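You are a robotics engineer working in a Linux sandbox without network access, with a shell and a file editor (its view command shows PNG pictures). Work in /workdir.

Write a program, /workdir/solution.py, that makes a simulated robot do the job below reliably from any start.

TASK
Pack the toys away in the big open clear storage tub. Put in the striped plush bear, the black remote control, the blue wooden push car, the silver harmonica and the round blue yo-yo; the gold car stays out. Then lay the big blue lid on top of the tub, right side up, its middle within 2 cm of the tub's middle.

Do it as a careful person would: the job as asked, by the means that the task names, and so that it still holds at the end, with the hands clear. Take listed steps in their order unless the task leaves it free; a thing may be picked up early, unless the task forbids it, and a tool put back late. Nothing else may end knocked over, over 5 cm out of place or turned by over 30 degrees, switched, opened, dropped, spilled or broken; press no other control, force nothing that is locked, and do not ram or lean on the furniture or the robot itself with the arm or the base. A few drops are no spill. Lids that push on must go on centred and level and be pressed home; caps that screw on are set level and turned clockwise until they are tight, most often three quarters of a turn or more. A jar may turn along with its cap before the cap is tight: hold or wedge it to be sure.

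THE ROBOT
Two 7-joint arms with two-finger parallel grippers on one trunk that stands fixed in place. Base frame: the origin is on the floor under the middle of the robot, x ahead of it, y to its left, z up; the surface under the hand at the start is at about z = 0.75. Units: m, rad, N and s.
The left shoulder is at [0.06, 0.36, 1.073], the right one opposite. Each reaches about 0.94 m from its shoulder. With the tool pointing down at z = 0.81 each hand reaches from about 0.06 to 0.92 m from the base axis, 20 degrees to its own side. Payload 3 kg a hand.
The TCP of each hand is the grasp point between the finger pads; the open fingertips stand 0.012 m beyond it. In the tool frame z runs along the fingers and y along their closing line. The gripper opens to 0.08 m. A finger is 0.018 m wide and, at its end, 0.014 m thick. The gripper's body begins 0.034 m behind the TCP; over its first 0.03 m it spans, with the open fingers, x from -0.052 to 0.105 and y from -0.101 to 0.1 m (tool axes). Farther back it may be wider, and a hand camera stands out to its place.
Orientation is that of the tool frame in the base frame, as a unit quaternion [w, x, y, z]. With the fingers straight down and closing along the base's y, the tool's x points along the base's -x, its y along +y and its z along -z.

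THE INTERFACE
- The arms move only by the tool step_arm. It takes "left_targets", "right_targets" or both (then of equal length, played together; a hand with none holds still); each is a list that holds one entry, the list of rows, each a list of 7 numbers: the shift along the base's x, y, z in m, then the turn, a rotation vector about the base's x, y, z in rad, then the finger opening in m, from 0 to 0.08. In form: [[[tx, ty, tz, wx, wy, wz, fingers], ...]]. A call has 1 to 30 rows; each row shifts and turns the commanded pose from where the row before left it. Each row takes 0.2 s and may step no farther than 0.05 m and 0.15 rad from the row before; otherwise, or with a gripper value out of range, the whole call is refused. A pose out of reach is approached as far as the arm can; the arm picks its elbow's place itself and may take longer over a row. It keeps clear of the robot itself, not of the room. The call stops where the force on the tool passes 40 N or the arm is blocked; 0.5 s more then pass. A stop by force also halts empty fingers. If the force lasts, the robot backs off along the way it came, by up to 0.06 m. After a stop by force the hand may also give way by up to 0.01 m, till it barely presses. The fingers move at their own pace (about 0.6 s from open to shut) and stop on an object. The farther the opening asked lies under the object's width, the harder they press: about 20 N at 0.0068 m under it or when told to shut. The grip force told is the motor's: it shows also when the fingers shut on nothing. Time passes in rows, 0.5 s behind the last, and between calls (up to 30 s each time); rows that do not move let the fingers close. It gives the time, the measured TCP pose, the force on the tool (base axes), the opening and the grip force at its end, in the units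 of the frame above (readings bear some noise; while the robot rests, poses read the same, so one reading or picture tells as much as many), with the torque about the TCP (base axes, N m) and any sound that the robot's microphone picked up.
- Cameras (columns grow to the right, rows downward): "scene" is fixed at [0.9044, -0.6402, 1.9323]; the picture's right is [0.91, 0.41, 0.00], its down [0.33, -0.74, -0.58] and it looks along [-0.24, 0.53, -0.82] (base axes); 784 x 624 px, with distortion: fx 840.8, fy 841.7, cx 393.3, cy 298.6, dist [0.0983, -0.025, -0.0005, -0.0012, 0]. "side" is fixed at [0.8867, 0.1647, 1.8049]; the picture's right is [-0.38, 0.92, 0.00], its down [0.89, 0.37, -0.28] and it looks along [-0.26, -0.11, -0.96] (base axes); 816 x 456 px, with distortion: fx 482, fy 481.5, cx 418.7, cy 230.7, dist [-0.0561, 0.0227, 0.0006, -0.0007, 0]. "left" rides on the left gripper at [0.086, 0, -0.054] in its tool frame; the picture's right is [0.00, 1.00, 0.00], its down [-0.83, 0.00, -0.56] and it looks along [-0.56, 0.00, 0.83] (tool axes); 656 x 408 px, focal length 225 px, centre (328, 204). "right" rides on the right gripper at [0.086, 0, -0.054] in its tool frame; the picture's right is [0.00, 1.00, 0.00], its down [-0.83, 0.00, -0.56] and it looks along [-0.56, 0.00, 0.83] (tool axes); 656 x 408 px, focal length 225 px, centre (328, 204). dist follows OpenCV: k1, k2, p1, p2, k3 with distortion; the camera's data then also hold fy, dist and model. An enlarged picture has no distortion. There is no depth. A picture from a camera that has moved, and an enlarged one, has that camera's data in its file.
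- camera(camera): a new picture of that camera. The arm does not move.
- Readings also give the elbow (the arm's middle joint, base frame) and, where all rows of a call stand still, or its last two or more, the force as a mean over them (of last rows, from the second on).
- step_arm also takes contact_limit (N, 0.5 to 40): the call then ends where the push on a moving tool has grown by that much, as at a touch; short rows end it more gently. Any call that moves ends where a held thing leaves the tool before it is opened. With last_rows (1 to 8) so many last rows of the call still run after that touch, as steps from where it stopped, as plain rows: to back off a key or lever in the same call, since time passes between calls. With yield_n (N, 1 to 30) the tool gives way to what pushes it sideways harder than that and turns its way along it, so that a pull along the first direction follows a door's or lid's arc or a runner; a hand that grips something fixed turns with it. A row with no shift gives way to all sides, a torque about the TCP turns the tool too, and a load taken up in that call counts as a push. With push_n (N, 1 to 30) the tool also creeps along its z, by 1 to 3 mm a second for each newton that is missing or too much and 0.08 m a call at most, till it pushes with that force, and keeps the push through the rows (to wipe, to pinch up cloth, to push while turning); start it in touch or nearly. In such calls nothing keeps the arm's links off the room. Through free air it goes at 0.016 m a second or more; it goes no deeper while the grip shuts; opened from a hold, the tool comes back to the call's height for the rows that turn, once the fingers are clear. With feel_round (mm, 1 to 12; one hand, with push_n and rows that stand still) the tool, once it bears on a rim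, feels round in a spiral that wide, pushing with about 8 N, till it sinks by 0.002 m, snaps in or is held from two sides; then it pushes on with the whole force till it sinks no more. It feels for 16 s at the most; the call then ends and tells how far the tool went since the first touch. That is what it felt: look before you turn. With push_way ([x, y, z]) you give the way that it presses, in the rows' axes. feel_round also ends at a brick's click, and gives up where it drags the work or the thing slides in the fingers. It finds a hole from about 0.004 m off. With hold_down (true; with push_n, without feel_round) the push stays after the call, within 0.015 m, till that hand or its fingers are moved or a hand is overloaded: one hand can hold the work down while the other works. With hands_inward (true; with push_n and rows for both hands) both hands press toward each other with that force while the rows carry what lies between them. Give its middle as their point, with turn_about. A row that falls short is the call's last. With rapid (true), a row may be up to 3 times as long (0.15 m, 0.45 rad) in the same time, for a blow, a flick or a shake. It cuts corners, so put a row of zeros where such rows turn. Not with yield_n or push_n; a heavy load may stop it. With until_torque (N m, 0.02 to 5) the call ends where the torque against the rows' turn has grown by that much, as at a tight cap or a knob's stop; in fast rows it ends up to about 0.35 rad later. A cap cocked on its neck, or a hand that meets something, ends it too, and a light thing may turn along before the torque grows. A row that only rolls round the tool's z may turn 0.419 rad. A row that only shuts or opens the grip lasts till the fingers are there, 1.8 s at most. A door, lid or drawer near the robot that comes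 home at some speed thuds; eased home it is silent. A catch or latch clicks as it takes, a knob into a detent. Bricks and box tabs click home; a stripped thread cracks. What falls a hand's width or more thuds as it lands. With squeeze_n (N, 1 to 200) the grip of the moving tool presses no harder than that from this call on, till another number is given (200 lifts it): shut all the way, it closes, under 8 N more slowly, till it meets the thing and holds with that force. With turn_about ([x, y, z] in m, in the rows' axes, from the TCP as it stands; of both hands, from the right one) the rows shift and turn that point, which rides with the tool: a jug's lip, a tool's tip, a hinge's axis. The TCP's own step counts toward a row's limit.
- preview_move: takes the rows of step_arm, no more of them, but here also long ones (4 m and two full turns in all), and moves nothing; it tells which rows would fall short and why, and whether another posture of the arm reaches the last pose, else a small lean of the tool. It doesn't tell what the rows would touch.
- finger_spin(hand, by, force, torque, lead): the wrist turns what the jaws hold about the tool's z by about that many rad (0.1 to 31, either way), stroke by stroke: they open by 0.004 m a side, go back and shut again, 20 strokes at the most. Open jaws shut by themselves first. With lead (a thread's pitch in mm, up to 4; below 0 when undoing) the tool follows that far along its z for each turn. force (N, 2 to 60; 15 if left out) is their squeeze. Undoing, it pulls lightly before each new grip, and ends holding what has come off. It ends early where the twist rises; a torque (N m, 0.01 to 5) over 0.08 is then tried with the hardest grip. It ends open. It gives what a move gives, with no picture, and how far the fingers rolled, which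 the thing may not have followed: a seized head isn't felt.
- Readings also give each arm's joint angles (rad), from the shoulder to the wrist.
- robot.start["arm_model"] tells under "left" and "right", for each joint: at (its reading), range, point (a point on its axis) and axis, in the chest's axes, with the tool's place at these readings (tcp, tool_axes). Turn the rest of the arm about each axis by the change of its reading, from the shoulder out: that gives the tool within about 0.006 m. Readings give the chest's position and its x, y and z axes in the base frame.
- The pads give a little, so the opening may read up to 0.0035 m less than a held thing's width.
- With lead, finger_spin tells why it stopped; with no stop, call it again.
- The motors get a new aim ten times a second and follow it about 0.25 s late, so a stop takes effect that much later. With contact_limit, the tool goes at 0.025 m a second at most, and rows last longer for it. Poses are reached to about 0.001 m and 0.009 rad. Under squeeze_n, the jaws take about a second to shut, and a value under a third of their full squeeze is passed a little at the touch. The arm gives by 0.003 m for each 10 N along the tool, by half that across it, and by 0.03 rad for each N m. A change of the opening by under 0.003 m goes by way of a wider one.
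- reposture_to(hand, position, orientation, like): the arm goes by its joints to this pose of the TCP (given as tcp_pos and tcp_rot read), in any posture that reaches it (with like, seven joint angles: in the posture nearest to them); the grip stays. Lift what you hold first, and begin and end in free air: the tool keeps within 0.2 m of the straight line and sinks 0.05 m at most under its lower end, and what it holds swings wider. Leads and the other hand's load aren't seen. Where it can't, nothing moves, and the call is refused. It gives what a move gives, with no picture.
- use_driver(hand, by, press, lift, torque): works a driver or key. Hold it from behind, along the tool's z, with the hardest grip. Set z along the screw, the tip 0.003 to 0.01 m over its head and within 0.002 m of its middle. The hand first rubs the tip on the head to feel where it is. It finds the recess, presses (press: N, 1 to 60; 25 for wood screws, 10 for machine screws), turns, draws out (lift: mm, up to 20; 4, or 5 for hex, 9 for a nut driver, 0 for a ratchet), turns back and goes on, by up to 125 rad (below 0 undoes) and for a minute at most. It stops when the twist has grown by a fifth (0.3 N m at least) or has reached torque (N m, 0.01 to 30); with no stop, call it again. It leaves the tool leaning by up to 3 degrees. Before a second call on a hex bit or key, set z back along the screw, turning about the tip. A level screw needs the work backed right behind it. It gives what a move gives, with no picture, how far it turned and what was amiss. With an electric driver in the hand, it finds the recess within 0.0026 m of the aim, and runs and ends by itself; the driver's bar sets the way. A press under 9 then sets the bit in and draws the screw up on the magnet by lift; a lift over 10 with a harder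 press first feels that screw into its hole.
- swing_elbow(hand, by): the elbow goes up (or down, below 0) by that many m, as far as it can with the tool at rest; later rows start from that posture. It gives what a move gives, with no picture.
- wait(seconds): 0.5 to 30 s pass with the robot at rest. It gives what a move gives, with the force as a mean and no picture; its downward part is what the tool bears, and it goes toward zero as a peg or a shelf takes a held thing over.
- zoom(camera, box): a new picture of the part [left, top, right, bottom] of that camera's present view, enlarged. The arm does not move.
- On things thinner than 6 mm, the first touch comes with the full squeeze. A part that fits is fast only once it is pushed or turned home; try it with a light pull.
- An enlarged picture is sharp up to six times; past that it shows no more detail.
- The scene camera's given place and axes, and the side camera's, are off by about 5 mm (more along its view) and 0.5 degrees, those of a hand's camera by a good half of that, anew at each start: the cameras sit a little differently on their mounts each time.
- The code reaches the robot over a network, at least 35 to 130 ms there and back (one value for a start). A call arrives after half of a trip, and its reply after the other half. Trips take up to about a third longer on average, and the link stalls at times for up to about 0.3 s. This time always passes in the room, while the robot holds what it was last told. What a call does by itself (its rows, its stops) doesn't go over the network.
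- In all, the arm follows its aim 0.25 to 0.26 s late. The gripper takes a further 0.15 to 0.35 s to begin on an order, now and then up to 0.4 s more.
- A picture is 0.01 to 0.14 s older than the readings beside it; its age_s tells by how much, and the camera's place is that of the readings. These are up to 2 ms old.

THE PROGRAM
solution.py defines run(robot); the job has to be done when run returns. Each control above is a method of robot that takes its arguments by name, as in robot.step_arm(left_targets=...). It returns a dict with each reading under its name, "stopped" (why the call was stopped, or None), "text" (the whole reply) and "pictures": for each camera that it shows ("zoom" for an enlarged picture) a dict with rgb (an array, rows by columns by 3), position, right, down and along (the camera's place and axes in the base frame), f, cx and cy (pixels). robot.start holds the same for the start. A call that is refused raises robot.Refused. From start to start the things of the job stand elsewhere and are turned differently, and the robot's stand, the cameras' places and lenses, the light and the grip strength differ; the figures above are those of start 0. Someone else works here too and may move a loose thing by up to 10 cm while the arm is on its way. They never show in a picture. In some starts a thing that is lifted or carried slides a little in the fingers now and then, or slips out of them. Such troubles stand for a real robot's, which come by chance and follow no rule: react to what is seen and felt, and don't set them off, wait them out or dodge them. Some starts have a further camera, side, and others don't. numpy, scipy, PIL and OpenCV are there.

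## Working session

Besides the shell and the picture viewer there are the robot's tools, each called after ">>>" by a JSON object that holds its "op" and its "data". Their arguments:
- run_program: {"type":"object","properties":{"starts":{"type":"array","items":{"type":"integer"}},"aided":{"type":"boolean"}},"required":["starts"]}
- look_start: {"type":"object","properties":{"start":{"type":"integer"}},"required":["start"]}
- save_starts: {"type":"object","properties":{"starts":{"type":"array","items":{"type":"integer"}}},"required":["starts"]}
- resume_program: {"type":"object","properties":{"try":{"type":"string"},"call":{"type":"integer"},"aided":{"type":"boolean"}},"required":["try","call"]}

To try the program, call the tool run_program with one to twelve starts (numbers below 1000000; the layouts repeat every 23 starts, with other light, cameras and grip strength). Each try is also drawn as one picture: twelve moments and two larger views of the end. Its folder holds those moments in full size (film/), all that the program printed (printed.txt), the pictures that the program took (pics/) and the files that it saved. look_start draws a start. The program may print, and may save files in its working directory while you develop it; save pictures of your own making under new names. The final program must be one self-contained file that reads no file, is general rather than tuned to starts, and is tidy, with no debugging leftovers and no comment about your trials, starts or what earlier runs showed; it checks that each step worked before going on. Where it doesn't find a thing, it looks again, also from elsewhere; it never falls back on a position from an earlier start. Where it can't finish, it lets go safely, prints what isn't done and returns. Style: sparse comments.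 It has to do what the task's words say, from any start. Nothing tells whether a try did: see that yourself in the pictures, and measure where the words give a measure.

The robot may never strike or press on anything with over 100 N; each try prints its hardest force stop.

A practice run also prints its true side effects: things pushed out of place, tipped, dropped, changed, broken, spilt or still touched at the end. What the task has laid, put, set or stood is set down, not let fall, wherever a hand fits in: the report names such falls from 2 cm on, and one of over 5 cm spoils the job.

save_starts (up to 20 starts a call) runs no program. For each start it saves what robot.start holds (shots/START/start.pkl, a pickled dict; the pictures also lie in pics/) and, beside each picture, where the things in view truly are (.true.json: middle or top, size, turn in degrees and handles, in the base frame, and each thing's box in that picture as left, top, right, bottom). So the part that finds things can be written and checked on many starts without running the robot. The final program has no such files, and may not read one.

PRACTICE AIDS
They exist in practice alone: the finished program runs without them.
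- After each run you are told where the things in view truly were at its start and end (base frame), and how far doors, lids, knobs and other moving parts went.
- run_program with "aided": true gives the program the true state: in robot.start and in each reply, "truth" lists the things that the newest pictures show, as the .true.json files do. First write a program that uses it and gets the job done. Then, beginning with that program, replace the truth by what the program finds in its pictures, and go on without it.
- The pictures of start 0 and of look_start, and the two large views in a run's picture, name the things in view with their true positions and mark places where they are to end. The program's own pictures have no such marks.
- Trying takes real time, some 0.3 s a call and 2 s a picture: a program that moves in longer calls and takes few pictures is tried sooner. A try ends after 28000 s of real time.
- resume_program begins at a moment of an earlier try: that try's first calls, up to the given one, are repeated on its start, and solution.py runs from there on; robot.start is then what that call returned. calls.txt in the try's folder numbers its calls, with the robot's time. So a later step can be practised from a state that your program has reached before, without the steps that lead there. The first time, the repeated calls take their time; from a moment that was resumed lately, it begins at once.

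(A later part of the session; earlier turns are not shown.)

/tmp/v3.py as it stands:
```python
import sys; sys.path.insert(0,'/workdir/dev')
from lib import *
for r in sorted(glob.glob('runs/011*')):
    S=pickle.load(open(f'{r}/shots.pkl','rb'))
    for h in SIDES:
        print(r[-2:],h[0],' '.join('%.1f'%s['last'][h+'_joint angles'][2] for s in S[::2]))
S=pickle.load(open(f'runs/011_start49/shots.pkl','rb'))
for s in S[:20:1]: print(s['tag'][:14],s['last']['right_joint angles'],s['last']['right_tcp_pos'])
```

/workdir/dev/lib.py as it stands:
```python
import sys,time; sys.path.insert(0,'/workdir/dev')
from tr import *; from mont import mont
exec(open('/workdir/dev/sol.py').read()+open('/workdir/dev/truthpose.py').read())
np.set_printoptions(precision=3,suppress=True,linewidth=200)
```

View /tmp/s341a.png

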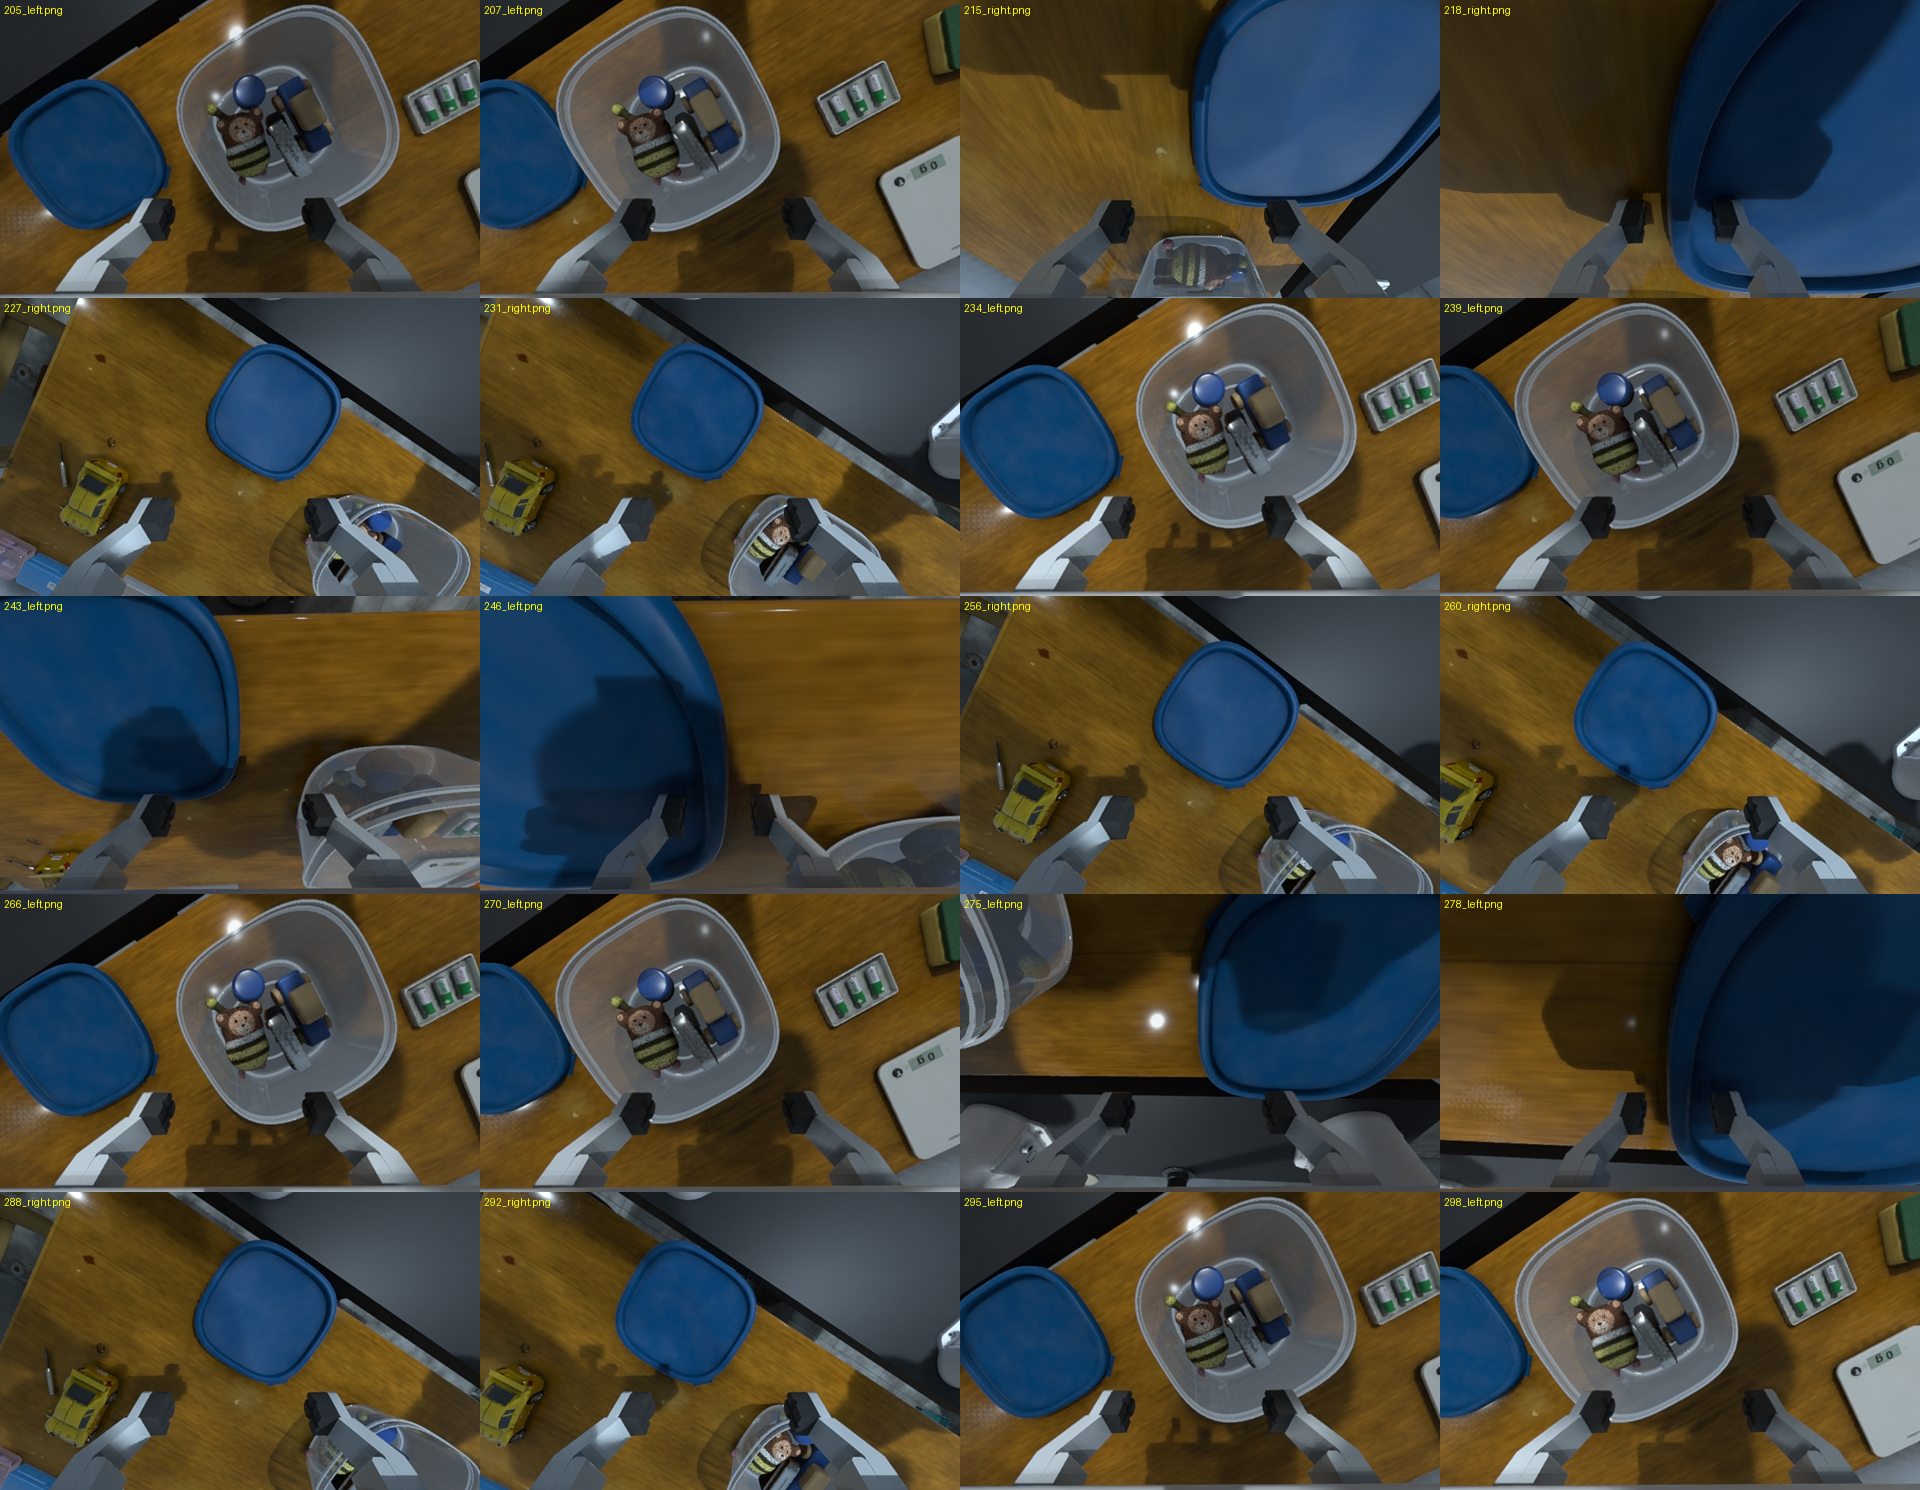

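```bash
cd /workdir; sed -n 1150,1298p solution.py; sed -n 612,680p solution.py; grep -n "LID" solution.py | head -30; cat dev/build.sh; cat dev/aid2.py; cat dev/brief.sh
```

```text
TRAVEL = TABLE + 0.22
UPPER_ARM, FOREARM = 0.3266, 0.3928


def plain_posture(side, tool):
    """Joint angles, roughly, with the elbow upright between shoulder and wrist."""
    x, y, z = reach = wrist_of(side, tool) - SHOULDER[side]
    span = min(np.linalg.norm(reach), WRIST_REACH)
    raised = np.arccos((span ** 2 + UPPER_ARM ** 2 - FOREARM ** 2) / (2 * span * UPPER_ARM))
    bent = np.arccos((span ** 2 - UPPER_ARM ** 2 - FOREARM ** 2) / (2 * FOREARM * UPPER_ARM))
    shoulder, elbow = np.arctan2(np.hypot(x, y), z) - raised - 14.6 * DEG, bent + 26.7 * DEG
    wrist = np.pi - shoulder - elbow - np.arcsin(tool[:2, 2] @ unit(reach[:2]))
    s = SIDES[side]
    return np.array([-s * np.arctan2(y, x), shoulder, 0, elbow, 0, wrist, s * lean_and_yaw(side, tool)[2] - np.pi / 4])


class Arms:
    """Straight, guarded moves of the two hands, and their latest readings."""

    def __init__(self, robot):
        self.robot, self.reading = robot, robot.start
        self.aim = {side: self.pose(side) for side in SIDES}
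        self.opening = dict.fromkeys(SIDES, OPEN)

    def pose(self, side):
        pose = shift(*self.reading[f"{side}_tcp_pos"])
        pose[:3, :3] = Rotation.from_quat(np.roll(self.reading[f"{side}_tcp_rot"], -1)).as_matrix()
        return pose

    def width(self, side):
        return self.reading[f"{side}_width"]

    def holds(self, side):
        self.reading = self.robot.wait(seconds=0.5)
        return self.opening[side] == 0 and self.width(side) > 0.005

    def rows(self, side, waypoints, stride):
        rows, here = [], self.aim[side]
        for goal in waypoints:
            start, end = (np.r_[pose[:3, 3], np.hstack(lean_and_yaw(side, pose)[:2])] for pose in (here, goal))
            change = end - start
            swing = np.linalg.norm(change[3:6]) + abs(change[6])
            count = int(np.ceil(max(np.linalg.norm(change[:3]) / stride, swing / min(0.14, 5 * stride), 1)))
            pace = np.ones(count) if count < 3 else np.r_[0.3, 0.7, np.ones(count), 0.6, 0.3, 0.15]
            for part in np.cumsum(pace) / pace.sum():
                state = start + part * change
                there = shift(*state[:3]) @ turn(*state[3:6]) @ turn(z=state[6]) @ DOWN
                step = np.r_[there[:3, 3] - here[:3, 3], rotvec(there @ np.linalg.inv(here)), self.opening[side]]
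                rows.append(step.tolist())
                here = there
        return rows

    def follow(self, routes, stride, **options):
        """Move the hands along their waypoints, to arrive together, until a stop; gives how far short they ended."""
        rows = {side: self.rows(side, route, stride) for side, route in routes.items()}
        count = max(map(len, rows.values()))
        for side in rows:
            rows[side][:0] = [[0.0] * 6 + [float(self.opening[side])]] * (count - len(rows[side]))
        for first in range(0, count, 30):
            targets = {f"{side}_targets": [rows[side][first:first + 30]] for side in rows}
            self.reading = self.robot.step_arm(**targets, **options)
            if self.reading["stopped"]:
                break
        misses = []
        for side, route in routes.items():
            off = np.linalg.inv(self.pose(side)) @ route[-1]
            misses.append(max(np.linalg.norm(off[:3, 3]), 0.1 * np.linalg.norm(rotvec(off))))
            self.aim[side] = self.pose(side) if self.reading["stopped"] or misses[-1] > 0.006 else route[-1]
        return max(misses)

    def go_both(self, routes, stride=0.04):
        if self.follow(routes, stride) > 0.012 or self.reading["stopped"]:
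            raise Halt(self.reading["stopped"] or "the arm fell short")

    def go(self, side, *waypoints, stride=0.04):
        self.go_both({side: waypoints}, stride)

    def feel(self, side, goal, force=2.5):
        """Creep toward the goal until a touch; gives the way that is left."""
        self.aim[side] = self.pose(side)
        return self.follow({side: [goal]}, 0.004, contact_limit=force)

    def set_fingers(self, side, opening, squeeze=200):
        self.opening[side] = opening
        self.follow({side: [self.aim[side]]}, 0.04, squeeze_n=squeeze)

    def route(self, side, goal):
        """Up, across at a height that clears the tub, and down."""
        here = self.aim[side]
        if gap(here, goal) < 0.012 and np.abs(here - goal)[:3, :3].max() < 0.12:
            return [goal]
        return [at_height(pose, TRAVEL) for pose in (here, goal) if pose[2, 3] < TRAVEL - 0.005] + [goal]

    def unwind(self, side):
        """Bring a drifted elbow upright, since the arm cannot stretch out from such a posture."""
        if abs(self.reading[f"{side}_joint angles"][2]) < 0.4:
            return
        self.follow({side: [at_height(self.aim[side], max(self.aim[side][2, 3], TRAVEL + 0.03))]}, 0.04)
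        pose = self.pose(side)
        with suppress(self.robot.Refused):
            self.reading = self.robot.reposture_to(
                hand=side, position=pose[:3, 3].tolist(), like=plain_posture(side, pose).tolist(),
                orientation=np.roll(Rotation.from_matrix(pose[:3, :3]).as_quat(), 1).tolist())
            self.aim[side] = pose

    def travel(self, goals):
        """Take the empty hands to these poses, opening them on the way."""
        for side in goals:
            self.unwind(side)
            self.opening[side] = OPEN
        self.go_both({side: self.route(side, goal) for side, goal in goals.items()})

    def park(self, side):
        rest = shift(0.52, 0.6 * SIDES[side], TABLE + 0.33) @ DOWN
        if gap(self.aim[side], rest) > 0.02:
            self.travel({side: rest})

    def reach(self, side, goal):
        self.park(OTHER[side])
        self.travel({side: goal})


# ---------------------------------------------------------------- keeping track

# Camera places for the left hand, mirrored for the right: x, y, height, heading and slant.
TOURS = (((0.40, 0.24, 0.36, 0, 12), (0.58, 0.36, 0.30, -75, 26), (0.62, 0.20, 0.32, -5, 32), (0.56, 0.44, 0.36, 0, 20)),
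         ((0.66, 0.34, 0.32, 0, 24), (0.52, 0.17, 0.36, -15, 14), (0.34, 0.30, 0.34, -40, 14), (0.42, 0.50, 0.38, 15, 14)))
FOUND, SEEN = 0.52, 0.4


def vantage(side, point, aside):
    """A pose for looking down on a point, as steeply as the reach allows."""
    out = point[:2] - SHOULDER[side][:2]
    heading, height = np.arctan2(out[1], out[0]), np.clip(point[2] - TABLE + 0.26, 0.31, 0.37)
    for slant in np.arange(8, 60, 4) * DEG:
        place = apply(shift(*point) @ turn(z=heading), (-0.31 * np.tan(slant - 8 * DEG), aside, 0))
        tool = looking_from(*place[:2], height, heading, slant)
        if reachable(side, tool, 0.02):
            break
    return tool


def drift(a, b):
    """The farthest that any point of a thing lies apart between two sightings."""
    if a.shape is not b.shape:
        return np.inf
    return np.linalg.norm(apply(a.pose, a.shape.hull) - apply(b.pose, a.shape.hull), axis=1).max()

            if lift < 0.14 and (best is None or total < best[0]):
                best = (total, grasp, move, lift)
    return best and best[1:]


def sagging(held):
    """How the lid sits in the hand, roughly, once it hangs by the pinched edge."""
    edge = np.linalg.inv(held)[:3, 3]
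    return held @ shift(*edge) @ turn(*10 * DEG * unit(np.cross(edge, UP))) @ shift(*-edge)


def plan_lid(lid, tub, others, tried):
    """A grasp on the lid's bead, and the lid's pose on the tub."""
    near = others.grown(0.012)
    grip, opening = Grip(0.0, 0.015, 0.016, y=LID_BEAD, leeway=0.009), 0.04
    plans = []
    for side, edge, half_turn, quarter, pitch in product(SIDES, range(4), (0, np.pi), range(4), (0, 0.2, -0.2, 0.4, -0.4)):
        pinch = turn(z=edge * np.pi / 2) @ shift(0, grip.y, grip.z + 0.01 * abs(pitch)) @ turn(z=half_turn) @ turn(y=pitch) @ DOWN
        seat = shift(z=LID_SEAT) @ turn(z=quarter * np.pi / 2)
        goal = tub @ seat
        tools = [lid @ pinch, goal @ pinch]
        if not all(reachable(side, shift(z=dz) @ tool, 0.01) for tool in tools for dz in (0, 0.1)):
            continue
        outer = [SIDES[side] * (tool[1, 3] - thing[1, 3]) / LID_BEAD for tool, thing in zip(tools, (lid, goal))]
        cost = abs(wrap(yaw_of(goal) - yaw_of(lid))) - 0.5 * outer[1] - 0.2 * outer[0] + repeats(tools[0], tried)
        cost += 0.2 * sum(abs(lean_and_yaw(side, tool)[2]) for tool in tools)
        cost += 5 * abs(pitch) + 20 * (1 + tools[0][2, 2])
        cost += 600 * max(0, near.overlap(apply(tools[0], hand_skin(opening))), near.overlap(forearm_skin(side, tools[0])) + SAG)
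        plans.append((Grasp(side, tools[0], np.linalg.inv(pinch), grip, opening, cost), seat))
    if not plans:
        raise Halt("no hand reaches both the lid and the tub")
    return min(plans, key=lambda plan: plan[0].cost)


# ---------------------------------------------------------------- cameras

LENS = np.array([0.086, 0.0, -0.054])
LENS_TILT = 34.2 * DEG

# Name, weight, mean and spread of log(R/G), log(B/G) and log brightness against the lit table.
SHADES = (("wood", 6, (0.32, -1.15, -0.3), (0.045, 0.2, 0.45)),
          ("wood", 2, (0.28, -0.75, -0.3), (0.04, 0.15, 0.4)),
          ("sheen", 0.5, (0.22, -0.46, -0.1), (0.035, 0.08, 0.35)),
          ("grey", 1.5, (-0.07, 0.03, 0.3), (0.05, 0.055, 0.35)),
          ("azure", 1, (-0.98, 0.44, -0.25), (0.24, 0.055, 0.4)),
          ("azure", 0.6, (-1.25, 0.57, -1.0), (0.3, 0.06, 0.45)),
          ("blue", 1, (-0.4, 0.49, -0.5), (0.12, 0.09, 0.45)),
          ("tan", 1, (0.11, -0.25, 0.1), (0.04, 0.06, 0.42)),
          ("black", 1, (-0.08, 0.08, -1.4), (0.1, 0.11, 0.42)),
          ("dull", 0.5, (0.15, -0.18, -1.0), (0.09, 0.12, 0.45)),
          ("brown", 1, (0.32, -0.26, -0.55), (0.06, 0.07, 0.42)),
          ("orange", 0.3, (0.88, -0.35, -0.6), (0.16, 0.15, 0.6)),
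          ("olive", 1, (0.0, -0.47, 0.1), (0.04, 0.1, 0.55)))

# How well each shade speaks for the colour of a part.
PAINTS = {"wood": {"wood": 1, "sheen": 1},
          "azure": {"azure": 1, "blue": 0.8},
          "blue": {"blue": 1, "azure": 0.2, "black": 0.3},
          "tan": {"tan": 1, "dull": 0.7, "sheen": 0.4, "brown": 0.4},
          "black": {"black": 1, "dull": 0.5, "grey": 0.42, "orange": 0.3},
          "black flank": {"black": 1, "dull": 0.85, "brown": 0.8, "orange": 0.5, "sheen": 0.45, "wood": 0.3},
          "orange": {"orange": 1, "brown": 0.4, "dull": 0.3, "black": 0.3, "wood": 0.3},
          "steel": {"grey": 1, "dull": 0.85, "tan": 0.6, "brown": 0.65, "black": 0.55, "sheen": 0.2},
          "steel flank": {"grey": 0.9, "dull": 0.9, "tan": 0.6, "brown": 0.85, "black": 0.7, "sheen": 0.45, "wood": 0.3},
          "fur": {"brown": 1, "tan": 0.9, "dull": 0.7, "grey": 0.2, "sheen": 0.2},
          "white": {"grey": 1, "tan": 0.5, "olive": 0.3, "dull": 0.3},
          "wool": {"olive": 1, "orange": 0.7, "dull": 0.5, "tan": 0.3}}


253:LID_BEAD, LID_SEAT = 0.1212, 0.100
264:LID_RINGS = (0.1269, 0), (0.1259, 0.0115), (0.122, 0.014), (0.117, 0.014), (0.112, 0.014)
265:LID_SHAPE = Shape([("azure", np.vstack([squircle(half, z, 160) for half, z in LID_RINGS]))], period=90)
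266:LID = Item("lid", [LID_SHAPE])
626:    grip, opening = Grip(0.0, 0.015, 0.016, y=LID_BEAD, leeway=0.009), 0.04
630:        seat = shift(z=LID_SEAT) @ turn(z=quarter * np.pi / 2)
635:        outer = [SIDES[side] * (tool[1, 3] - thing[1, 3]) / LID_BEAD for tool, thing in zip(tools, (lid, goal))]
774:            if len(points) > 2 and (nearer or thing.shape in (TUB, LID_SHAPE)):
917:        detail = 400 if thing.shape is LID_SHAPE else 140
997:        lever = 0.15 if thing.shape is LID_SHAPE else 0.05
1092:        points = apply(pose_at(state), LID_SHAPE.skin)
1098:    lid = Sighting(LID_SHAPE, pose_at(least_squares(errors, min(fits, key=lambda fit: fit.cost).x, loss="cauchy").x))
1104:    lid = Sighting(LID_SHAPE, tool @ held)
1332:        lid = self.things.get(LID)
1343:        others = [thing for other, thing in self.things.items() if other is not item and other is not LID]
1344:        if item is LID or item in self.packed():
1374:            for item in (LID, BEAR, CAR, YOYO, REMOTE, HARMONICA):
1381:        missing = ["tub"] if self.tub is None else [item.name for item in (*TOYS, LID) if item not in self.things]
1400:        covered = any(thing.shape is LID_SHAPE for thing in [*hiders, *self.over_tub()])
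1425:        if item is not LID:
1432:        may_lean = item is LID and item in self.lost
1433:        thing = find_thing(views, item, surround, allowed, (0.0, 0.05, LID_SEAT) if may_lean else (0.0,))
1454:        lid = self.things.get(LID)
1474:            return self.lose(LID, lid.middle)
1475:        self.put(LID, lid)
1477:        if lid.tilt < 2 * DEG and abs(lid.pose[2, 3] - TABLE - LID_SEAT) < 0.003:
1522:        lid = world.things.get(LID)
1523:        if lid and gap(lid.pose, world.tub) < 0.011 and abs(lid.pose[2, 3] - TABLE - LID_SEAT) < 0.014 and lid.tilt < 6 * DEG:
1524:            done.append(LID)
1525:        return [item for item in (*TOYS, LID) if item not in done]
#!/bin/bash
cd /workdir; cat src/[a-z]_*.py > dev/sol.py; cat dev/sol.py "$@" > solution.py


import pickle, time, traceback
np.set_printoptions(precision=3, suppress=True, linewidth=200)
NAMES[LID] = 'blue tub lid'
def fmt(x):
    if isinstance(x, (float, np.floating)): return '%.3f' % x
    if isinstance(x, tuple): return '(' + ' '.join(map(fmt, x)) + ')'
    return str(x)
LOG = []
def log(*a): LOG.append('[%d/%d] ' % (Spy.n, len(SHOTS)) + ' '.join(map(fmt, a)))
TRUTH, SHOTS = {}, []
WATCH = [*NAMES.values(), 'clear storage tub', 'gold toy car']
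class Spy:
    n = 0
    def __init__(s, r): s.r = r; s.start = r.start; s.Refused = r.Refused; s.note(r.start)
    def note(s, o):
        for t in o.get('truth') or ():
            old = TRUTH.get(t['name'])
            if old and t['name'] in WATCH and 'left_width' in o:
                d = np.subtract(t['centre'], old['centre'])
                if np.linalg.norm(d) > 0.004 and (o['left_gripper_force'] < 3 and o['right_gripper_force'] < 3 or t['name'] in WATCH[-2:]): log('   t %.0f %s moved' % (o['clock'], t['name']), d, 'tilt', t.get('tilt'))
            TRUTH[t['name']] = t
        if o.get('stopped') and 'as much as was asked' not in o['stopped']: log('   STOP', o['stopped'][:160])
        return o
    def __getattr__(s, k):
        def f(**a):
            Spy.n += 1
            try: o = s.note(getattr(s.r, k)(**a))
            except s.Refused as e: log('   REFUSED', k, str(e)[:200]); raise
            if k == 'reposture_to': log('   reposture', a['hand'], np.array(a['like']), np.array(o[a['hand'] + '_joint angles']))
            return o
        return f
def terr(item, th):
    t = TRUTH.get(NAMES[item])
    if not t: return ''
    h = {BEAR: 0.03, CAR: 0.0353}.get(item, th.shape.height / 2) if th.shape is item.shapes[0] else th.shape.height / 2
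    e = (apply(th.pose, [0, 0, h]) - t['centre']) * 1000
    dy = wrap(yaw_of(th.pose) - yaw_of(true_pose(t)), th.shape.period * DEG or 1e-6) / DEG
    return '%s%s e%s y%.0f t%.0f/%s s%.2f' % (item.name.split()[-1][:4], item.shapes.index(th.shape) or '', e.round().astype(int), dy, th.tilt / DEG, t.get('tilt'), th.score)
def tuberr(w):
    t = TRUTH.get('clear storage tub')
    return t and 'tub e%s y%.0f' % (((w.tub[:2, 3] - t['centre'][:2]) * 1000).round().astype(int), wrap(yaw_of(w.tub) / DEG - t['yaw'], 90))
def hook(cls, name, after=None, before=None):
    f = getattr(cls, name) if cls else globals()[name]
    def g(*a, **k):
        before and before(*a, **k)
        r = f(*a, **k)
        after and after(r, *a, **k)
        return r
    setattr(cls, name, g) if cls else globals().__setitem__(name, g)
def shot(v, w, side):
    tag = '/'.join(f.name for f in traceback.extract_stack()[-7:-2] if f.name != 'g')
    p = dict(rgb=cv2.imencode('.png', v.rgb)[1], f=v.f, cx=v.centre[0] + .5, cy=v.centre[1] + .5, position=v.given[:3, 3], right=v.given[:3, 0], down=v.given[:3, 1], along=v.given[:3, 2])
    SHOTS.append(dict(tag=tag, side=side, pic=p, truth=dict(TRUTH), mounts=w.mounts, tub=w.tub, things={i.name: (i.shapes.index(t.shape), t.pose) for i, t in w.things.items()}, lost={i.name: p for i, p in w.lost.items()}, last={k: x for k, x in w.arms.reading.items() if k not in ('pictures', 'truth', 'text')}))
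hook(World, 'shoot', shot)
hook(World, 'survey', lambda r, w: log('survey', tuberr(w), *[terr(i, t) for i, t in w.things.items()]))
hook(World, 'inspect', lambda r, w: log('inspect', tuberr(w), *[terr(i, t) for i, t in w.things.items() if w.in_tub(t.middle)]))
hook(World, 'find', lambda r, w, i, v: len(v) < 4 and log('find', terr(i, w.things[i]) if r else 'FAILED'))
hook(World, 'recheck', lambda r, w, i, s: log('  recheck', terr(i, r), 'drift', drift(w.things[i], r)))
hook(World, 'track_tub', lambda r, w, v, h=(): (h or not r) and log('  track', r, tuberr(w)))
hook(Job, 'take', lambda r, j, i, g: log('  width', j.arms.width(g.side)), lambda j, i, g: log('TAKE', i.name, g.side, 'cost', g.cost, 'grip', (g.grip.x, g.grip.angle, g.grip.risk), 'lean', (lean_and_yaw(g.side, g.tool)[0][:2] / DEG).round()))
hook(Job, 'draw', None, lambda j, t, g, m, l: log('  DRAW', m, l))
hook(Job, 'stow', None, lambda j, t, sh, g, s: log('  stow fall', s.fall, 'cost', s.cost, 'rest', s.rest[2, 3] - TABLE))
hook(Arms, 'feel', lambda r, *a: r > 0.003 and log('  feel left', r))
hook(Halt, '__init__', lambda r, h, m: log('HALT', m[:100]))
hook(None, 'fit_held_lid', lambda r, *a: log('  held', terr(LID, r)))
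_run = run
def run(robot):
    t = time.process_time()
    try: _run(Spy(robot))
    finally:
        pickle.dump(SHOTS, open('shots.pkl', 'wb')); log('cpu', time.process_time() - t)
        open('log.txt', 'w').write('\n'.join(LOG) + '\n')
#!/bin/bash
# brief.sh RUN : notable events of each try
for d in /workdir/runs/$1_start*; do echo "== ${d##*_} $(cat $d/printed.txt 2>/dev/null | tr -d '\n' | cut -c1-200)"
python - $d <<'P'
import sys,re
for l in open(sys.argv[1]+'/log.txt'):
    l=re.sub(' +',' ',l.strip()); show=False
    if re.search('HALT|FAILED|REFUSED|DRAW|track False',l): show=True
    if 'STOP' in l and 'left the tool' not in l: show=True
    m=re.search(r'moved \[(.*)\]',l)
    if m:
        d=[abs(float(x)) for x in m[1].split()]; show=max(d)>.02 or 'gold' in l or ('tub moved' in l and max(d)>.007)
    m=re.search(r'feel left (\S+)',l)
    if m: show=float(m[1])>.0075
    m=re.search(r'TAKE.*cost (\S+)',l)
    if m: show=float(m[1])>7
    if 'survey' in l and not re.match(r'\[2[0-5]/12',l): show=True
    if show: print('  ',re.sub(r'stopped in row (\d+) \(\w+ hand\): ',r'row \1 ',l)[:110])
P
done
```

```bash
cd /workdir; cat > solution.py <<'E'
def run(robot):
    s=robot.start
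    print({k:s[k] for k in ('right_tcp_pos','right_width','right_gripper_force','right_contact_force')})
    r=robot.step_arm(right_targets=[[[0,0,0,0,0,0,0.0]]],squeeze_n=200)
    print(r['text'][:900])
    for i in range(3):
        r=robot.wait(seconds=0.5)
        print({k:r[k] for k in ('right_tcp_pos','right_width','right_gripper_force','right_contact_force')})
E
grep -h -A3 "TAKE lid" runs/0[34]*/log.txt | grep width | awk '{print $3}' | sort | uniq -c; grep -h -A5 "TAKE lid" runs/0[34]*/log.txt | grep width | awk '{print $3}' | sort | uniq -c
```

```text
      2 0.011
      1 0.012
      5 0.015
     25 0.016
      5 0.011
     13 0.012
      7 0.014
      8 0.015
     38 0.016
```

>>> {"op": "resume_program", "data": {"try": "046_start341", "call": 182}}

```text
start 341: the program ran to its end; ended at 440 s after 4 calls; force stops 0; side effects: toy tub/cap is still touched; picture: runs/047_start341/film.png
truly, at the start (base frame, m): striped plush bear middle [0.609, -0.276, 0.78]; clear storage tub middle [0.454, 0.13, 0.804], turned -90.0 degrees; blue wooden push car middle [0.626, 0.071, 0.785], turned -108.0 degrees; black remote control middle [0.743, -0.233, 0.765], turned -60.0 degrees; yo-yo middle [0.855, -0.012, 0.768], turned 80.0 degrees; harmonica middle [0.622, -0.091, 0.76], turned 54.0 degrees; blue tub lid middle [0.334, -0.19, 0.757], turned -90.0 degrees; rear push car wheels middle [0.638, 0.107, 0.766], turned to 0.0 degrees (shut 0.0, open 360.0); front push car wheels middle [0.614, 0.035, 0.766], turned to 0.0 degrees (shut 0.0, open 360.0); battery middle [0.56, 0.385, 0.761], turned 3.0 degrees; kitchen scale tare button middle [0.729, 0.42, 0.769], slid to -0.0 (shut 0.0, open 0.002); battery middle [0.56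, 0.42, 0.761], turned 0.0 degrees; white battery tray middle [0.56, 0.42, 0.757], turned -90.0 degrees; battery middle [0.56, 0.455, 0.761], turned -3.0 degrees
truly, at the end (base frame, m): striped plush bear middle [0.453, 0.077, 0.784]; clear storage tub middle [0.455, 0.133, 0.804], turned -90.0 degrees; blue wooden push car middle [0.461, 0.184, 0.789], turned 0.0 degrees; black remote control middle [0.49, 0.138, 0.769], turned -2.0 degrees; yo-yo middle [0.383, 0.124, 0.772], turned 117.0 degrees; harmonica middle [0.495, 0.136, 0.795], turned -177.0 degrees; blue tub lid middle [0.336, -0.19, 0.757], turned -90.0 degrees; rear axle middle [0.628, -0.432, 0.765], turned to -0.0 degrees (shut 0.0, open 360.0); left car door middle [0.685, -0.398, 0.779], turned to 0.0 degrees (shut 0.0, open 60.0); sponge middle [0.55, 0.595, 0.766]; plastic cup middle [0.675, 0.62, 0.8], turned -90.0 degrees; gold toy car middle [0.68, -0.431, 0.781], turned -89.0 degrees; left front wheel middle [0.732, -0.394, 0.765], turned to 0.0 degrees (shut 0.0, open 360.0); battery middle [0.56, 0.455, 0.761], turned -3.0 degrees; surface spray bottle trigger middle [0.844, 0.62, 0.93], turned to -0.0 degrees (shut 0.0, open 20.0); right car door middle [0.686, -0.465, 0.779], turned to 0.0 degrees (shut 0.0, open 60.0)
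truly, parts that move: rear push car wheels turns from 0 (shut) to 360 (open) degrees: 0 at the start, -9.6 to 0 on the way, -8.5 at the end; front push car wheels turns from 0 (shut) to 360 (open) degrees: 0 at the start, -6.2 to 0 on the way, -5 at the end; kitchen scale tare button slides from 0 (shut) to 2 (open) mm: -0 at the start, -0 to -0 on the way, -0 at the end; orange forward key slides from 0 (shut) to 2 (open) mm: -0 at the start, -0 to -0 on the way, -0 at the end; rear axle turns from 0 (shut) to 360 (open) degrees: -0 at the start, -0 to -0 on the way, -0 at the end; left car door turns from 0 (shut) to 60 (open) degrees: 0 at the start, 0 to 0 on the way, 0 at the end; black reverse key slides from 0 (shut) to 2 (open) mm: -0 at the start, -0 to -0 on the way, -0 at the end; left front wheel turns from 0 (shut) to 360 (open) degrees: 0 at the start, 0 to 0 on the way, 0 at the end
{'right_tcp_pos': [0.455, -0.1876, 0.7661], 'right_width': 0.0397, 'right_gripper_force': 0.1, 'right_contact_force': [1.1, 0.2, 0.0]}
clock: 436.8
left_tcp_pos: [0.5196, 0.6001, 1.0798]
left_tcp_rot: [-0.001, 0.002, 1.0, -0.004]
left_contact_force: [0.3, -0.6, 0.2]
left_mean force: [0.2, 0.13, 0.06]
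left_moment: [-0.04, -0.02, 0.0]
left_width: 0.0795
left_gripper_force: 0.1
left_joint angles: [-0.45, -0.091, -0.033, 2.15, 0.002, 1.086, -0.485]
left_elbow: [0.1076, 0.3864, 1.3934]
right_tcp_pos: [0.455, -0.1876, 0.7661]
right_tcp_rot: [0.0, 0.715, -0.699, 0.0]
right_contact_force: [0.4, 0.7, 0.4]
right_mean force: [-0.02, 0.21, 0.21]
right_moment: [0.01, -0.05, -0.02]
right_width: 0.016
right_gripper_force: 23.3
right_joint angles: [0.199, 0.386, 0.15, 2.576, -0.297, 0.192, -0.963]
right_elbow: [0.2483, -0.31, 1.3371]
right joints allow a turn about the tool's z of: [4.014, -3.316]
chest position: [-0.0, 0.0001, 1.073]
chest axes: [[1.0, 0.0, 0.0], [0.0, 1.0, 0.0], [0.0, 0.0, 1.0]]
{'right_tcp_pos': [0.455, -0.1876, 0.7661], 'right_width': 0.016, 'right_gripper_force': 24.3, 'right_contact_force': [1.1, 0.5, -0.2]}
{'right_tcp_pos': [0.455, -0.1876, 0.7661], 'right_width': 0.016, 'right_gripper_force': 23.8, 'right_contact_force': [0.1, -0.3, -0.1]}
{'right_tcp_pos': [0.455, -0.1876, 0.7661], 'right_width': 0.016, 'right_gripper_force': 24.0, 'right_contact_force': [0.0, -0.8, 0.2]}
```

```bash
cd /workdir; cat > solution.py <<'E'
def run(robot):
    s=robot.start
    print(s['stopped'])
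    print({k:v for k,v in s.items() if any(w in k for w in ('tcp','width','force','moment','sound'))})
    print([l for l in s['text'].split('\n') if 'sound' in l or 'stop' in l or 'hear' in l])
E
```

```text
(no output)
```

>>> {"op": "resume_program", "data": {"try": "046_start341", "call": 184}}

```text
start 341: the program ran to its end; ended at 443 s after 0 calls; force stops 0; side effects: toy tub/cap is still touched; picture: runs/048_start341/film.png
truly, at the start (base frame, m): striped plush bear middle [0.609, -0.276, 0.78]; clear storage tub middle [0.454, 0.13, 0.804], turned -90.0 degrees; blue wooden push car middle [0.626, 0.071, 0.785], turned -108.0 degrees; black remote control middle [0.743, -0.233, 0.765], turned -60.0 degrees; yo-yo middle [0.855, -0.012, 0.768], turned 80.0 degrees; harmonica middle [0.622, -0.091, 0.76], turned 54.0 degrees; blue tub lid middle [0.334, -0.19, 0.757], turned -90.0 degrees; rear push car wheels middle [0.638, 0.107, 0.766], turned to 0.0 degrees (shut 0.0, open 360.0); front push car wheels middle [0.614, 0.035, 0.766], turned to 0.0 degrees (shut 0.0, open 360.0); battery middle [0.56, 0.385, 0.761], turned 3.0 degrees; kitchen scale tare button middle [0.729, 0.42, 0.769], slid to -0.0 (shut 0.0, open 0.002); battery middle [0.56, 0.42, 0.761], turned 0.0 degrees; white battery tray middle [0.56, 0.42, 0.757], turned -90.0 degrees; battery middle [0.56, 0.455, 0.761], turned -3.0 degrees
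truly, at the end (base frame, m): striped plush bear middle [0.453, 0.077, 0.784]; clear storage tub middle [0.455, 0.133, 0.804], turned -90.0 degrees; blue wooden push car middle [0.461, 0.184, 0.789], turned 0.0 degrees; black remote control middle [0.49, 0.138, 0.769], turned -2.0 degrees; yo-yo middle [0.383, 0.124, 0.772], turned 117.0 degrees; harmonica middle [0.495, 0.136, 0.795], turned -177.0 degrees; blue tub lid middle [0.363, -0.111, 0.947], turned -90.0 degrees; sponge middle [0.55, 0.595, 0.766]; battery middle [0.56, 0.455, 0.761], turned -3.0 degrees; battery middle [0.56, 0.42, 0.761], turned 0.0 degrees; plastic cup middle [0.675, 0.62, 0.8], turned -90.0 degrees; white battery tray middle [0.56, 0.42, 0.757], turned -90.0 degrees; front push car wheels middle [0.499, 0.184, 0.77], turned to -5.0 degrees (shut 0.0, open 360.0); battery middle [0.56, 0.385, 0.761], turned 3.0 degrees; rear push car wheels middle [0.423, 0.184, 0.77], turned to -8.5 degrees (shut 0.0, open 360.0); surface spray bottle trigger middle [0.844, 0.62, 0.93], turned to -0.0 degrees (shut 0.0, open 20.0)
truly, parts that move: rear push car wheels turns from 0 (shut) to 360 (open) degrees: 0 at the start, -8.5 to 0 on the way, -8.5 at the end; front push car wheels turns from 0 (shut) to 360 (open) degrees: 0 at the start, -5 to 0 on the way, -5 at the end; kitchen scale tare button slides from 0 (shut) to 2 (open) mm: -0 at the start, -0 to -0 on the way, -0 at the end; rear axle turns from 0 (shut) to 360 (open) degrees: -0 at the start, -0 to -0 on the way, -0 at the end; left car door turns from 0 (shut) to 60 (open) degrees: 0 at the start, 0 to 0 on the way, 0 at the end; left front wheel turns from 0 (shut) to 360 (open) degrees: 0 at the start, 0 to 0 on the way, 0 at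 the end; surface spray bottle trigger turns from 0 (shut) to 20 (open) degrees: -0 at the start, -0 to -0 on the way, -0 at the end; right car door turns from 0 (shut) to 60 (open) degrees: 0 at the start, 0 to 0 on the way, 0 at the end
None
{'left_tcp_pos': [0.4993, 0.5324, 1.0744], 'left_tcp_rot': [0.015, 0.173, 0.984, -0.04], 'left_contact_force': [-0.4, -0.4, -0.8], 'left_moment': [0.01, -0.02, 0.02], 'left_width': 0.0795, 'left_gripper_force': 0.0, 'right_tcp_pos': [0.4844, -0.1094, 0.9546], 'right_tcp_rot': [0.059, 0.706, -0.703, -0.06], 'right_contact_force': [0.2, -0.4, -1.7], 'right_moment': [-0.02, -0.11, 0.03], 'right_width': 0.0158, 'right_gripper_force': 24.1}
[]
```

>>> {"op": "resume_program", "data": {"try": "046_start341", "call": 210}}

```text
start 341: the program ran to its end; ended at 494 s after 0 calls; force stops 0; side effects: toy tub/cap was dropped, not set down; blue tub lid was let fall 18 cm into its place; picture: runs/049_start341/film.png
truly, at the start (base frame, m): striped plush bear middle [0.609, -0.276, 0.78]; clear storage tub middle [0.454, 0.13, 0.804], turned -90.0 degrees; blue wooden push car middle [0.626, 0.071, 0.785], turned -108.0 degrees; black remote control middle [0.743, -0.233, 0.765], turned -60.0 degrees; yo-yo middle [0.855, -0.012, 0.768], turned 80.0 degrees; harmonica middle [0.622, -0.091, 0.76], turned 54.0 degrees; blue tub lid middle [0.334, -0.19, 0.757], turned -90.0 degrees; rear push car wheels middle [0.638, 0.107, 0.766], turned to 0.0 degrees (shut 0.0, open 360.0); front push car wheels middle [0.614, 0.035, 0.766], turned to 0.0 degrees (shut 0.0, open 360.0); battery middle [0.56, 0.385, 0.761], turned 3.0 degrees; kitchen scale tare button middle [0.729, 0.42, 0.769], slid to -0.0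 (shut 0.0, open 0.002); battery middle [0.56, 0.42, 0.761], turned 0.0 degrees; white battery tray middle [0.56, 0.42, 0.757], turned -90.0 degrees; battery middle [0.56, 0.455, 0.761], turned -3.0 degrees
truly, at the end (base frame, m): striped plush bear middle [0.453, 0.077, 0.784]; clear storage tub middle [0.455, 0.133, 0.804], turned -90.0 degrees; blue wooden push car middle [0.461, 0.184, 0.789], turned 0.0 degrees; black remote control middle [0.49, 0.138, 0.769], turned -2.0 degrees; yo-yo middle [0.383, 0.124, 0.772], turned 117.0 degrees; harmonica middle [0.495, 0.136, 0.795], turned -177.0 degrees; blue tub lid middle [0.36, -0.112, 0.757], turned -90.0 degrees; rear push car wheels middle [0.423, 0.184, 0.77], turned to -8.5 degrees (shut 0.0, open 360.0); front push car wheels middle [0.499, 0.184, 0.77], turned to -5.0 degrees (shut 0.0, open 360.0); rear axle middle [0.628, -0.432, 0.765], turned to -0.0 degrees (shut 0.0, open 360.0); left car door middle [0.685, -0.398, 0.779], turned to 0.0 degrees (shut 0.0, open 60.0); gold toy car middle [0.68, -0.431, 0.781], turned -89.0 degrees; right car door middle [0.686, -0.465, 0.779], turned to 0.0 degrees (shut 0.0, open 60.0); left front wheel middle [0.732, -0.394, 0.765], turned to 0.0 degrees (shut 0.0, open 360.0); small steel screwdriver middle [0.655, -0.535, 0.754], turned -149.0 degrees
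truly, parts that move: rear push car wheels turns from 0 (shut) to 360 (open) degrees: 0 at the start, -8.5 to 0 on the way, -8.5 at the end; front push car wheels turns from 0 (shut) to 360 (open) degrees: 0 at the start, -5 to 0 on the way, -5 at the end; kitchen scale tare button slides from 0 (shut) to 2 (open) mm: -0 at the start, -0 to -0 on the way, -0 at the end; rear axle turns from 0 (shut) to 360 (open) degrees: -0 at the start, -0 to -0 on the way, -0 at the end; left car door turns from 0 (shut) to 60 (open) degrees: 0 at the start, 0 to 0 on the way, 0 at the end; left front wheel turns from 0 (shut) to 360 (open) degrees: 0 at the start, 0 to 0 on the way, 0 at the end; surface spray bottle trigger turns from 0 (shut) to 20 (open) degrees: -0 at the start, -0 to -0 on the way, -0 at the end; right car door turns from 0 (shut) to 60 (open) degrees: 0 at the start, 0 to 0 on the way, 0 at the end
None
{'left_tcp_pos': [0.3551, 0.0284, 0.9523], 'left_tcp_rot': [-0.002, 0.006, 0.996, -0.086], 'left_contact_force': [-0.3, -0.4, -0.9], 'left_moment': [0.01, -0.01, 0.02], 'left_width': 0.0, 'left_gripper_force': 18.6, 'right_tcp_pos': [0.4773, -0.3125, 1.0672], 'right_tcp_rot': [0.04, -0.36, 0.93, 0.069], 'right_contact_force': [0.3, -0.5, -0.6], 'right_moment': [-0.02, 0.0, 0.03], 'right_width': 0.0798, 'right_gripper_force': 0.0}
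[]
```

```bash
cd /workdir; cp dev/v3.py solution.py; sed -n 1,135p solution.py; sed -n 248,292p solution.py; sed -n 410,418p solution.py; ls dev; ls runs | sed 's/_start.*//' | uniq -c | tr '\n' ' '
```

```text
"""Pack five toys into the clear tub and lay the blue lid on it."""
from collections import Counter
from contextlib import suppress
from dataclasses import dataclass, replace
from functools import cached_property, lru_cache
from itertools import product

import cv2
import numpy as np
from scipy.ndimage import gaussian_filter1d
from scipy.optimize import least_squares
from scipy.spatial.transform import Rotation

TABLE = 0.75
SIDES = {"left": 1, "right": -1}
OTHER = {"left": "right", "right": "left"}
SHOULDER = {side: np.array([0.06, 0.36 * s, 1.073]) for side, s in SIDES.items()}
WRIST_REACH = 0.7165
OPEN = 0.08
UP = np.array([0.0, 0.0, 1.0])
DOWN = np.diag([-1.0, 1.0, -1.0, 1.0])
DEG = np.pi / 180


class Halt(Exception):
    """A move or a check went wrong, so the step is begun anew."""


class GiveUp(Exception):
    """The job cannot be finished."""


# ---------------------------------------------------------------- poses (4 x 4)

def shift(x=0.0, y=0.0, z=0.0):
    pose = np.eye(4)
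    pose[:3, 3] = x, y, z
    return pose


def turn(x=0.0, y=0.0, z=0.0):
    pose = np.eye(4)
    pose[:3, :3] = cv2.Rodrigues(np.array([x, y, z], float))[0]
    return pose


def on_table(x, y, yaw, height=0.0):
    return shift(x, y, TABLE + height) @ turn(z=yaw)


def at_height(pose, z):
    return shift(z=z - pose[2, 3]) @ pose


def apply(pose, points):
    return np.asarray(points) @ pose[:3, :3].T + pose[:3, 3]


def yaw_of(pose):
    return np.arctan2(pose[1, 0], pose[0, 0])


def wrap(angle, period=2 * np.pi):
    return (angle + period / 2) % period - period / 2


def rotvec(pose):
    return Rotation.from_matrix(pose[:3, :3]).as_rotvec()


def gap(a, b):
    return np.linalg.norm(a[:2, 3] - b[:2, 3])


def unit(vector):
    return vector / max(np.linalg.norm(vector), 1e-9)


def lean_and_yaw(side, tool):
    """Split a tool pose into its lean and a yaw that is unwrapped to suit the last joint."""
    axis = np.array([tool[1, 2], -tool[0, 2], 0.0])
    lean = unit(axis) * np.arccos(np.clip(-tool[2, 2], -1, 1))
    out = tool[:2, 3] - SHOULDER[side][:2]
    middle = np.arctan2(out[1], out[0]) - SIDES[side] * np.pi / 4
    twist = wrap(yaw_of(turn(*-lean) @ tool @ DOWN) - middle)
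    return lean, middle + twist, twist


def wrist_of(side, tool, rise=0.0):
    along = tool[:3, 2]
    flange = tool[:3, 3] - 0.207 * along
    back = SHOULDER[side] + rise * UP - flange
    return flange + 0.088 * unit(back - along * (back @ along))


def reachable(side, tool, spare=0.0):
    stretch = np.linalg.norm(wrist_of(side, tool) - SHOULDER[side])
    if not 0.23 < stretch < WRIST_REACH - spare:
        return False
    outward = tool[:2, 2] @ unit(tool[:2, 3] - SHOULDER[side][:2])
    if outward > 0.25 + stretch:
        return False
    return abs(lean_and_yaw(side, tool)[2]) < 2.6


# ---------------------------------------------------------------- shapes

def box_skin(centre, half, step):
    axes = [np.linspace(-1, 1, max(2, int(np.ceil(2 * h / step)) + 1)) for h in half]
    grid = np.stack(np.meshgrid(*axes), -1).reshape(-1, 3)
    return grid[np.abs(grid).max(1) == 1] * half + centre


def block(centre, half, powers=(10, 10), axis=2):
    """Points on a superellipsoid, which ranges from a ball (powers 2, 2) over a drum to a box."""
    cube = box_skin(np.zeros(3), half, 0.003) / half
    a, b, c = np.abs(np.roll(cube, 2 - axis, 1)).T
    n, m = powers
    return cube / (((a ** n + b ** n) ** (m / n) + c ** m) ** (1 / m))[:, None] * half + centre


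# The upright flanks of glossy things mirror the table, so they have colours of their own.
GLOSSY = {"black": "black flank", "steel": "steel flank"}
KEYS = ("orange", "black flank")


class Part:
    """A convex piece of one colour."""

    def __init__(self, colour, skin):
        self.colour, self.skin = colour, skin
        self.low, self.high = skin.min(0), skin.max(0)
        ways = box_skin(np.zeros(3), np.ones(3), 0.2)
        self.hull = skin[np.unique((skin @ ways.T).argmax(0))]

TOYS = (BEAR, REMOTE, CAR, HARMONICA, YOYO)

TUB_RIM, TUB_HEIGHT, TUB_FLOOR = 0.1205, 0.108, 0.004
TUB_WALL, TUB_TAPER = 0.0975, 0.182
HEADROOM = 0.096
LID_BEAD, LID_SEAT = 0.1212, 0.100


def squircle(half, z, count=96, power=3.08):
    angle = np.linspace(0, 2 * np.pi, count, endpoint=False)
    c, s = np.cos(angle), np.sin(angle)
    radius = half / (np.abs(c) ** power + np.abs(s) ** power) ** (1 / power)
    return np.column_stack([radius * c, radius * s, np.full(count, z)])


TUB = Shape([("milky", np.vstack([squircle(0.099, 0), squircle(0.123, TUB_HEIGHT)]))])
LID_RINGS = (0.1269, 0), (0.1259, 0.0115), (0.122, 0.014), (0.117, 0.014), (0.112, 0.014)
LID_SHAPE = Shape([("azure", np.vstack([squircle(half, z, 160) for half, z in LID_RINGS]))], period=90)
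LID = Item("lid", [LID_SHAPE])

# Sections of a finger: tool z, and how far its two faces lie outside the pad.
FINGER = ((0.012, 0, 0.014), (0.004, 0, 0.015), (-0.006, 0, 0.016), (-0.015, 0.01, 0.021), (-0.025, 0.01, 0.026))


@lru_cache(maxsize=None)
def hand_skin(opening):
    """Points on the fingers, the gripper's body, its camera and the wrist, in the tool frame."""
    lens = shift(0.0925, 0, -0.066) @ turn(y=-34 * DEG)
    stalk = shift(0.055, 0, -0.086) @ turn(y=-20 * DEG)
    skins = [box_skin((0, 0, -0.073), (0.021, 0.1, 0.038), 0.008),
             box_skin((0, 0, -0.085), (0.031, 0.05, 0.025), 0.012),
             box_skin((-0.038, 0, -0.066), (0.014, 0.016, 0.02), 0.008),
             apply(lens, box_skin((0, 0, 0), (0.012, 0.012, 0.012), 0.008)),
             apply(stalk, box_skin((0, 0, 0), (0.03, 0.005, 0.005), 0.008)),
             box_skin((0, -0.06, -0.135), (0.025, 0.03, 0.02), 0.015)]
    skins += [squircle(0.046, z, 24, 2) for z in np.arange(-0.25, -0.11, 0.015)]
    for s in (-1, 1):
        for z, inner, outer in FINGER:
            centre = (0, s * (opening + inner + outer) / 2, z)
            skins.append(box_skin(centre, (0.0095, (outer - inner) / 2, 0), 0.005))
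    return np.unique(np.vstack(skins), axis=0)


@dataclass
class Sighting:
    rings = [squircle(radius, z, 24, 2) for z, radius in zip(np.linspace(-0.055, 0.125, 10), [0.04] + [0.05] * 8 + [0.035])]
    rings += [squircle(0.047, d, 24, 2)[:, ::-1] + (0, 0, 0.08 - 0.35 * d) for d in np.arange(0.02, 0.24, 0.015)]
    return apply(frame, np.vstack(rings))


def repeats(tool, tried):
    return sum(gap(tool, old) < 0.012 and np.abs(tool - old)[:3, :3].max() < 0.2 for old in tried)


aid1.py
aid2.py
base.py
brief.sh
build.sh
data.py
dist.py
e1.pkl
e1.py
e10.py
e11.py
e12.py
e13.py
e14.py
e15.py
e16.py
e17.py
e2.py
e3.py
e4.py
e5.py
e6.py
e7.py
e8.py
e9.py
ed.py
geo.py
gmm.py
labels.py
lib.py
m13.pkl
m14.pkl
mont.py
mounts.pkl
old_job.py
px.pkl
sol.py
sol_012.py
src_twohand
src_v1b
src_v1c
src_v2
t_find.py
t_hand.py
t_near.py
t_pack.py
t_tub.py
tr.py
truthpose.py
v1.py
v2.py
v3.py
yoyo_cases.pkl
      1 003       1 004       1 005       1 006       1 007       2 008       1 009       1 010       8 011       4 012      12 013       4 014       2 015       8 016       1 017       8 018       1 019       6 020       3 021      12 022      12 023       3 024       1 025       1 026       1 027       1 028       1 029       2 030       6 031       5 032       4 033      12 034      10 035       8 036      12 037       1 038      11 039       5 040       2 041       1 042       3 043       8 044      12 045      11 046       1 047       1 048       1 049 
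```

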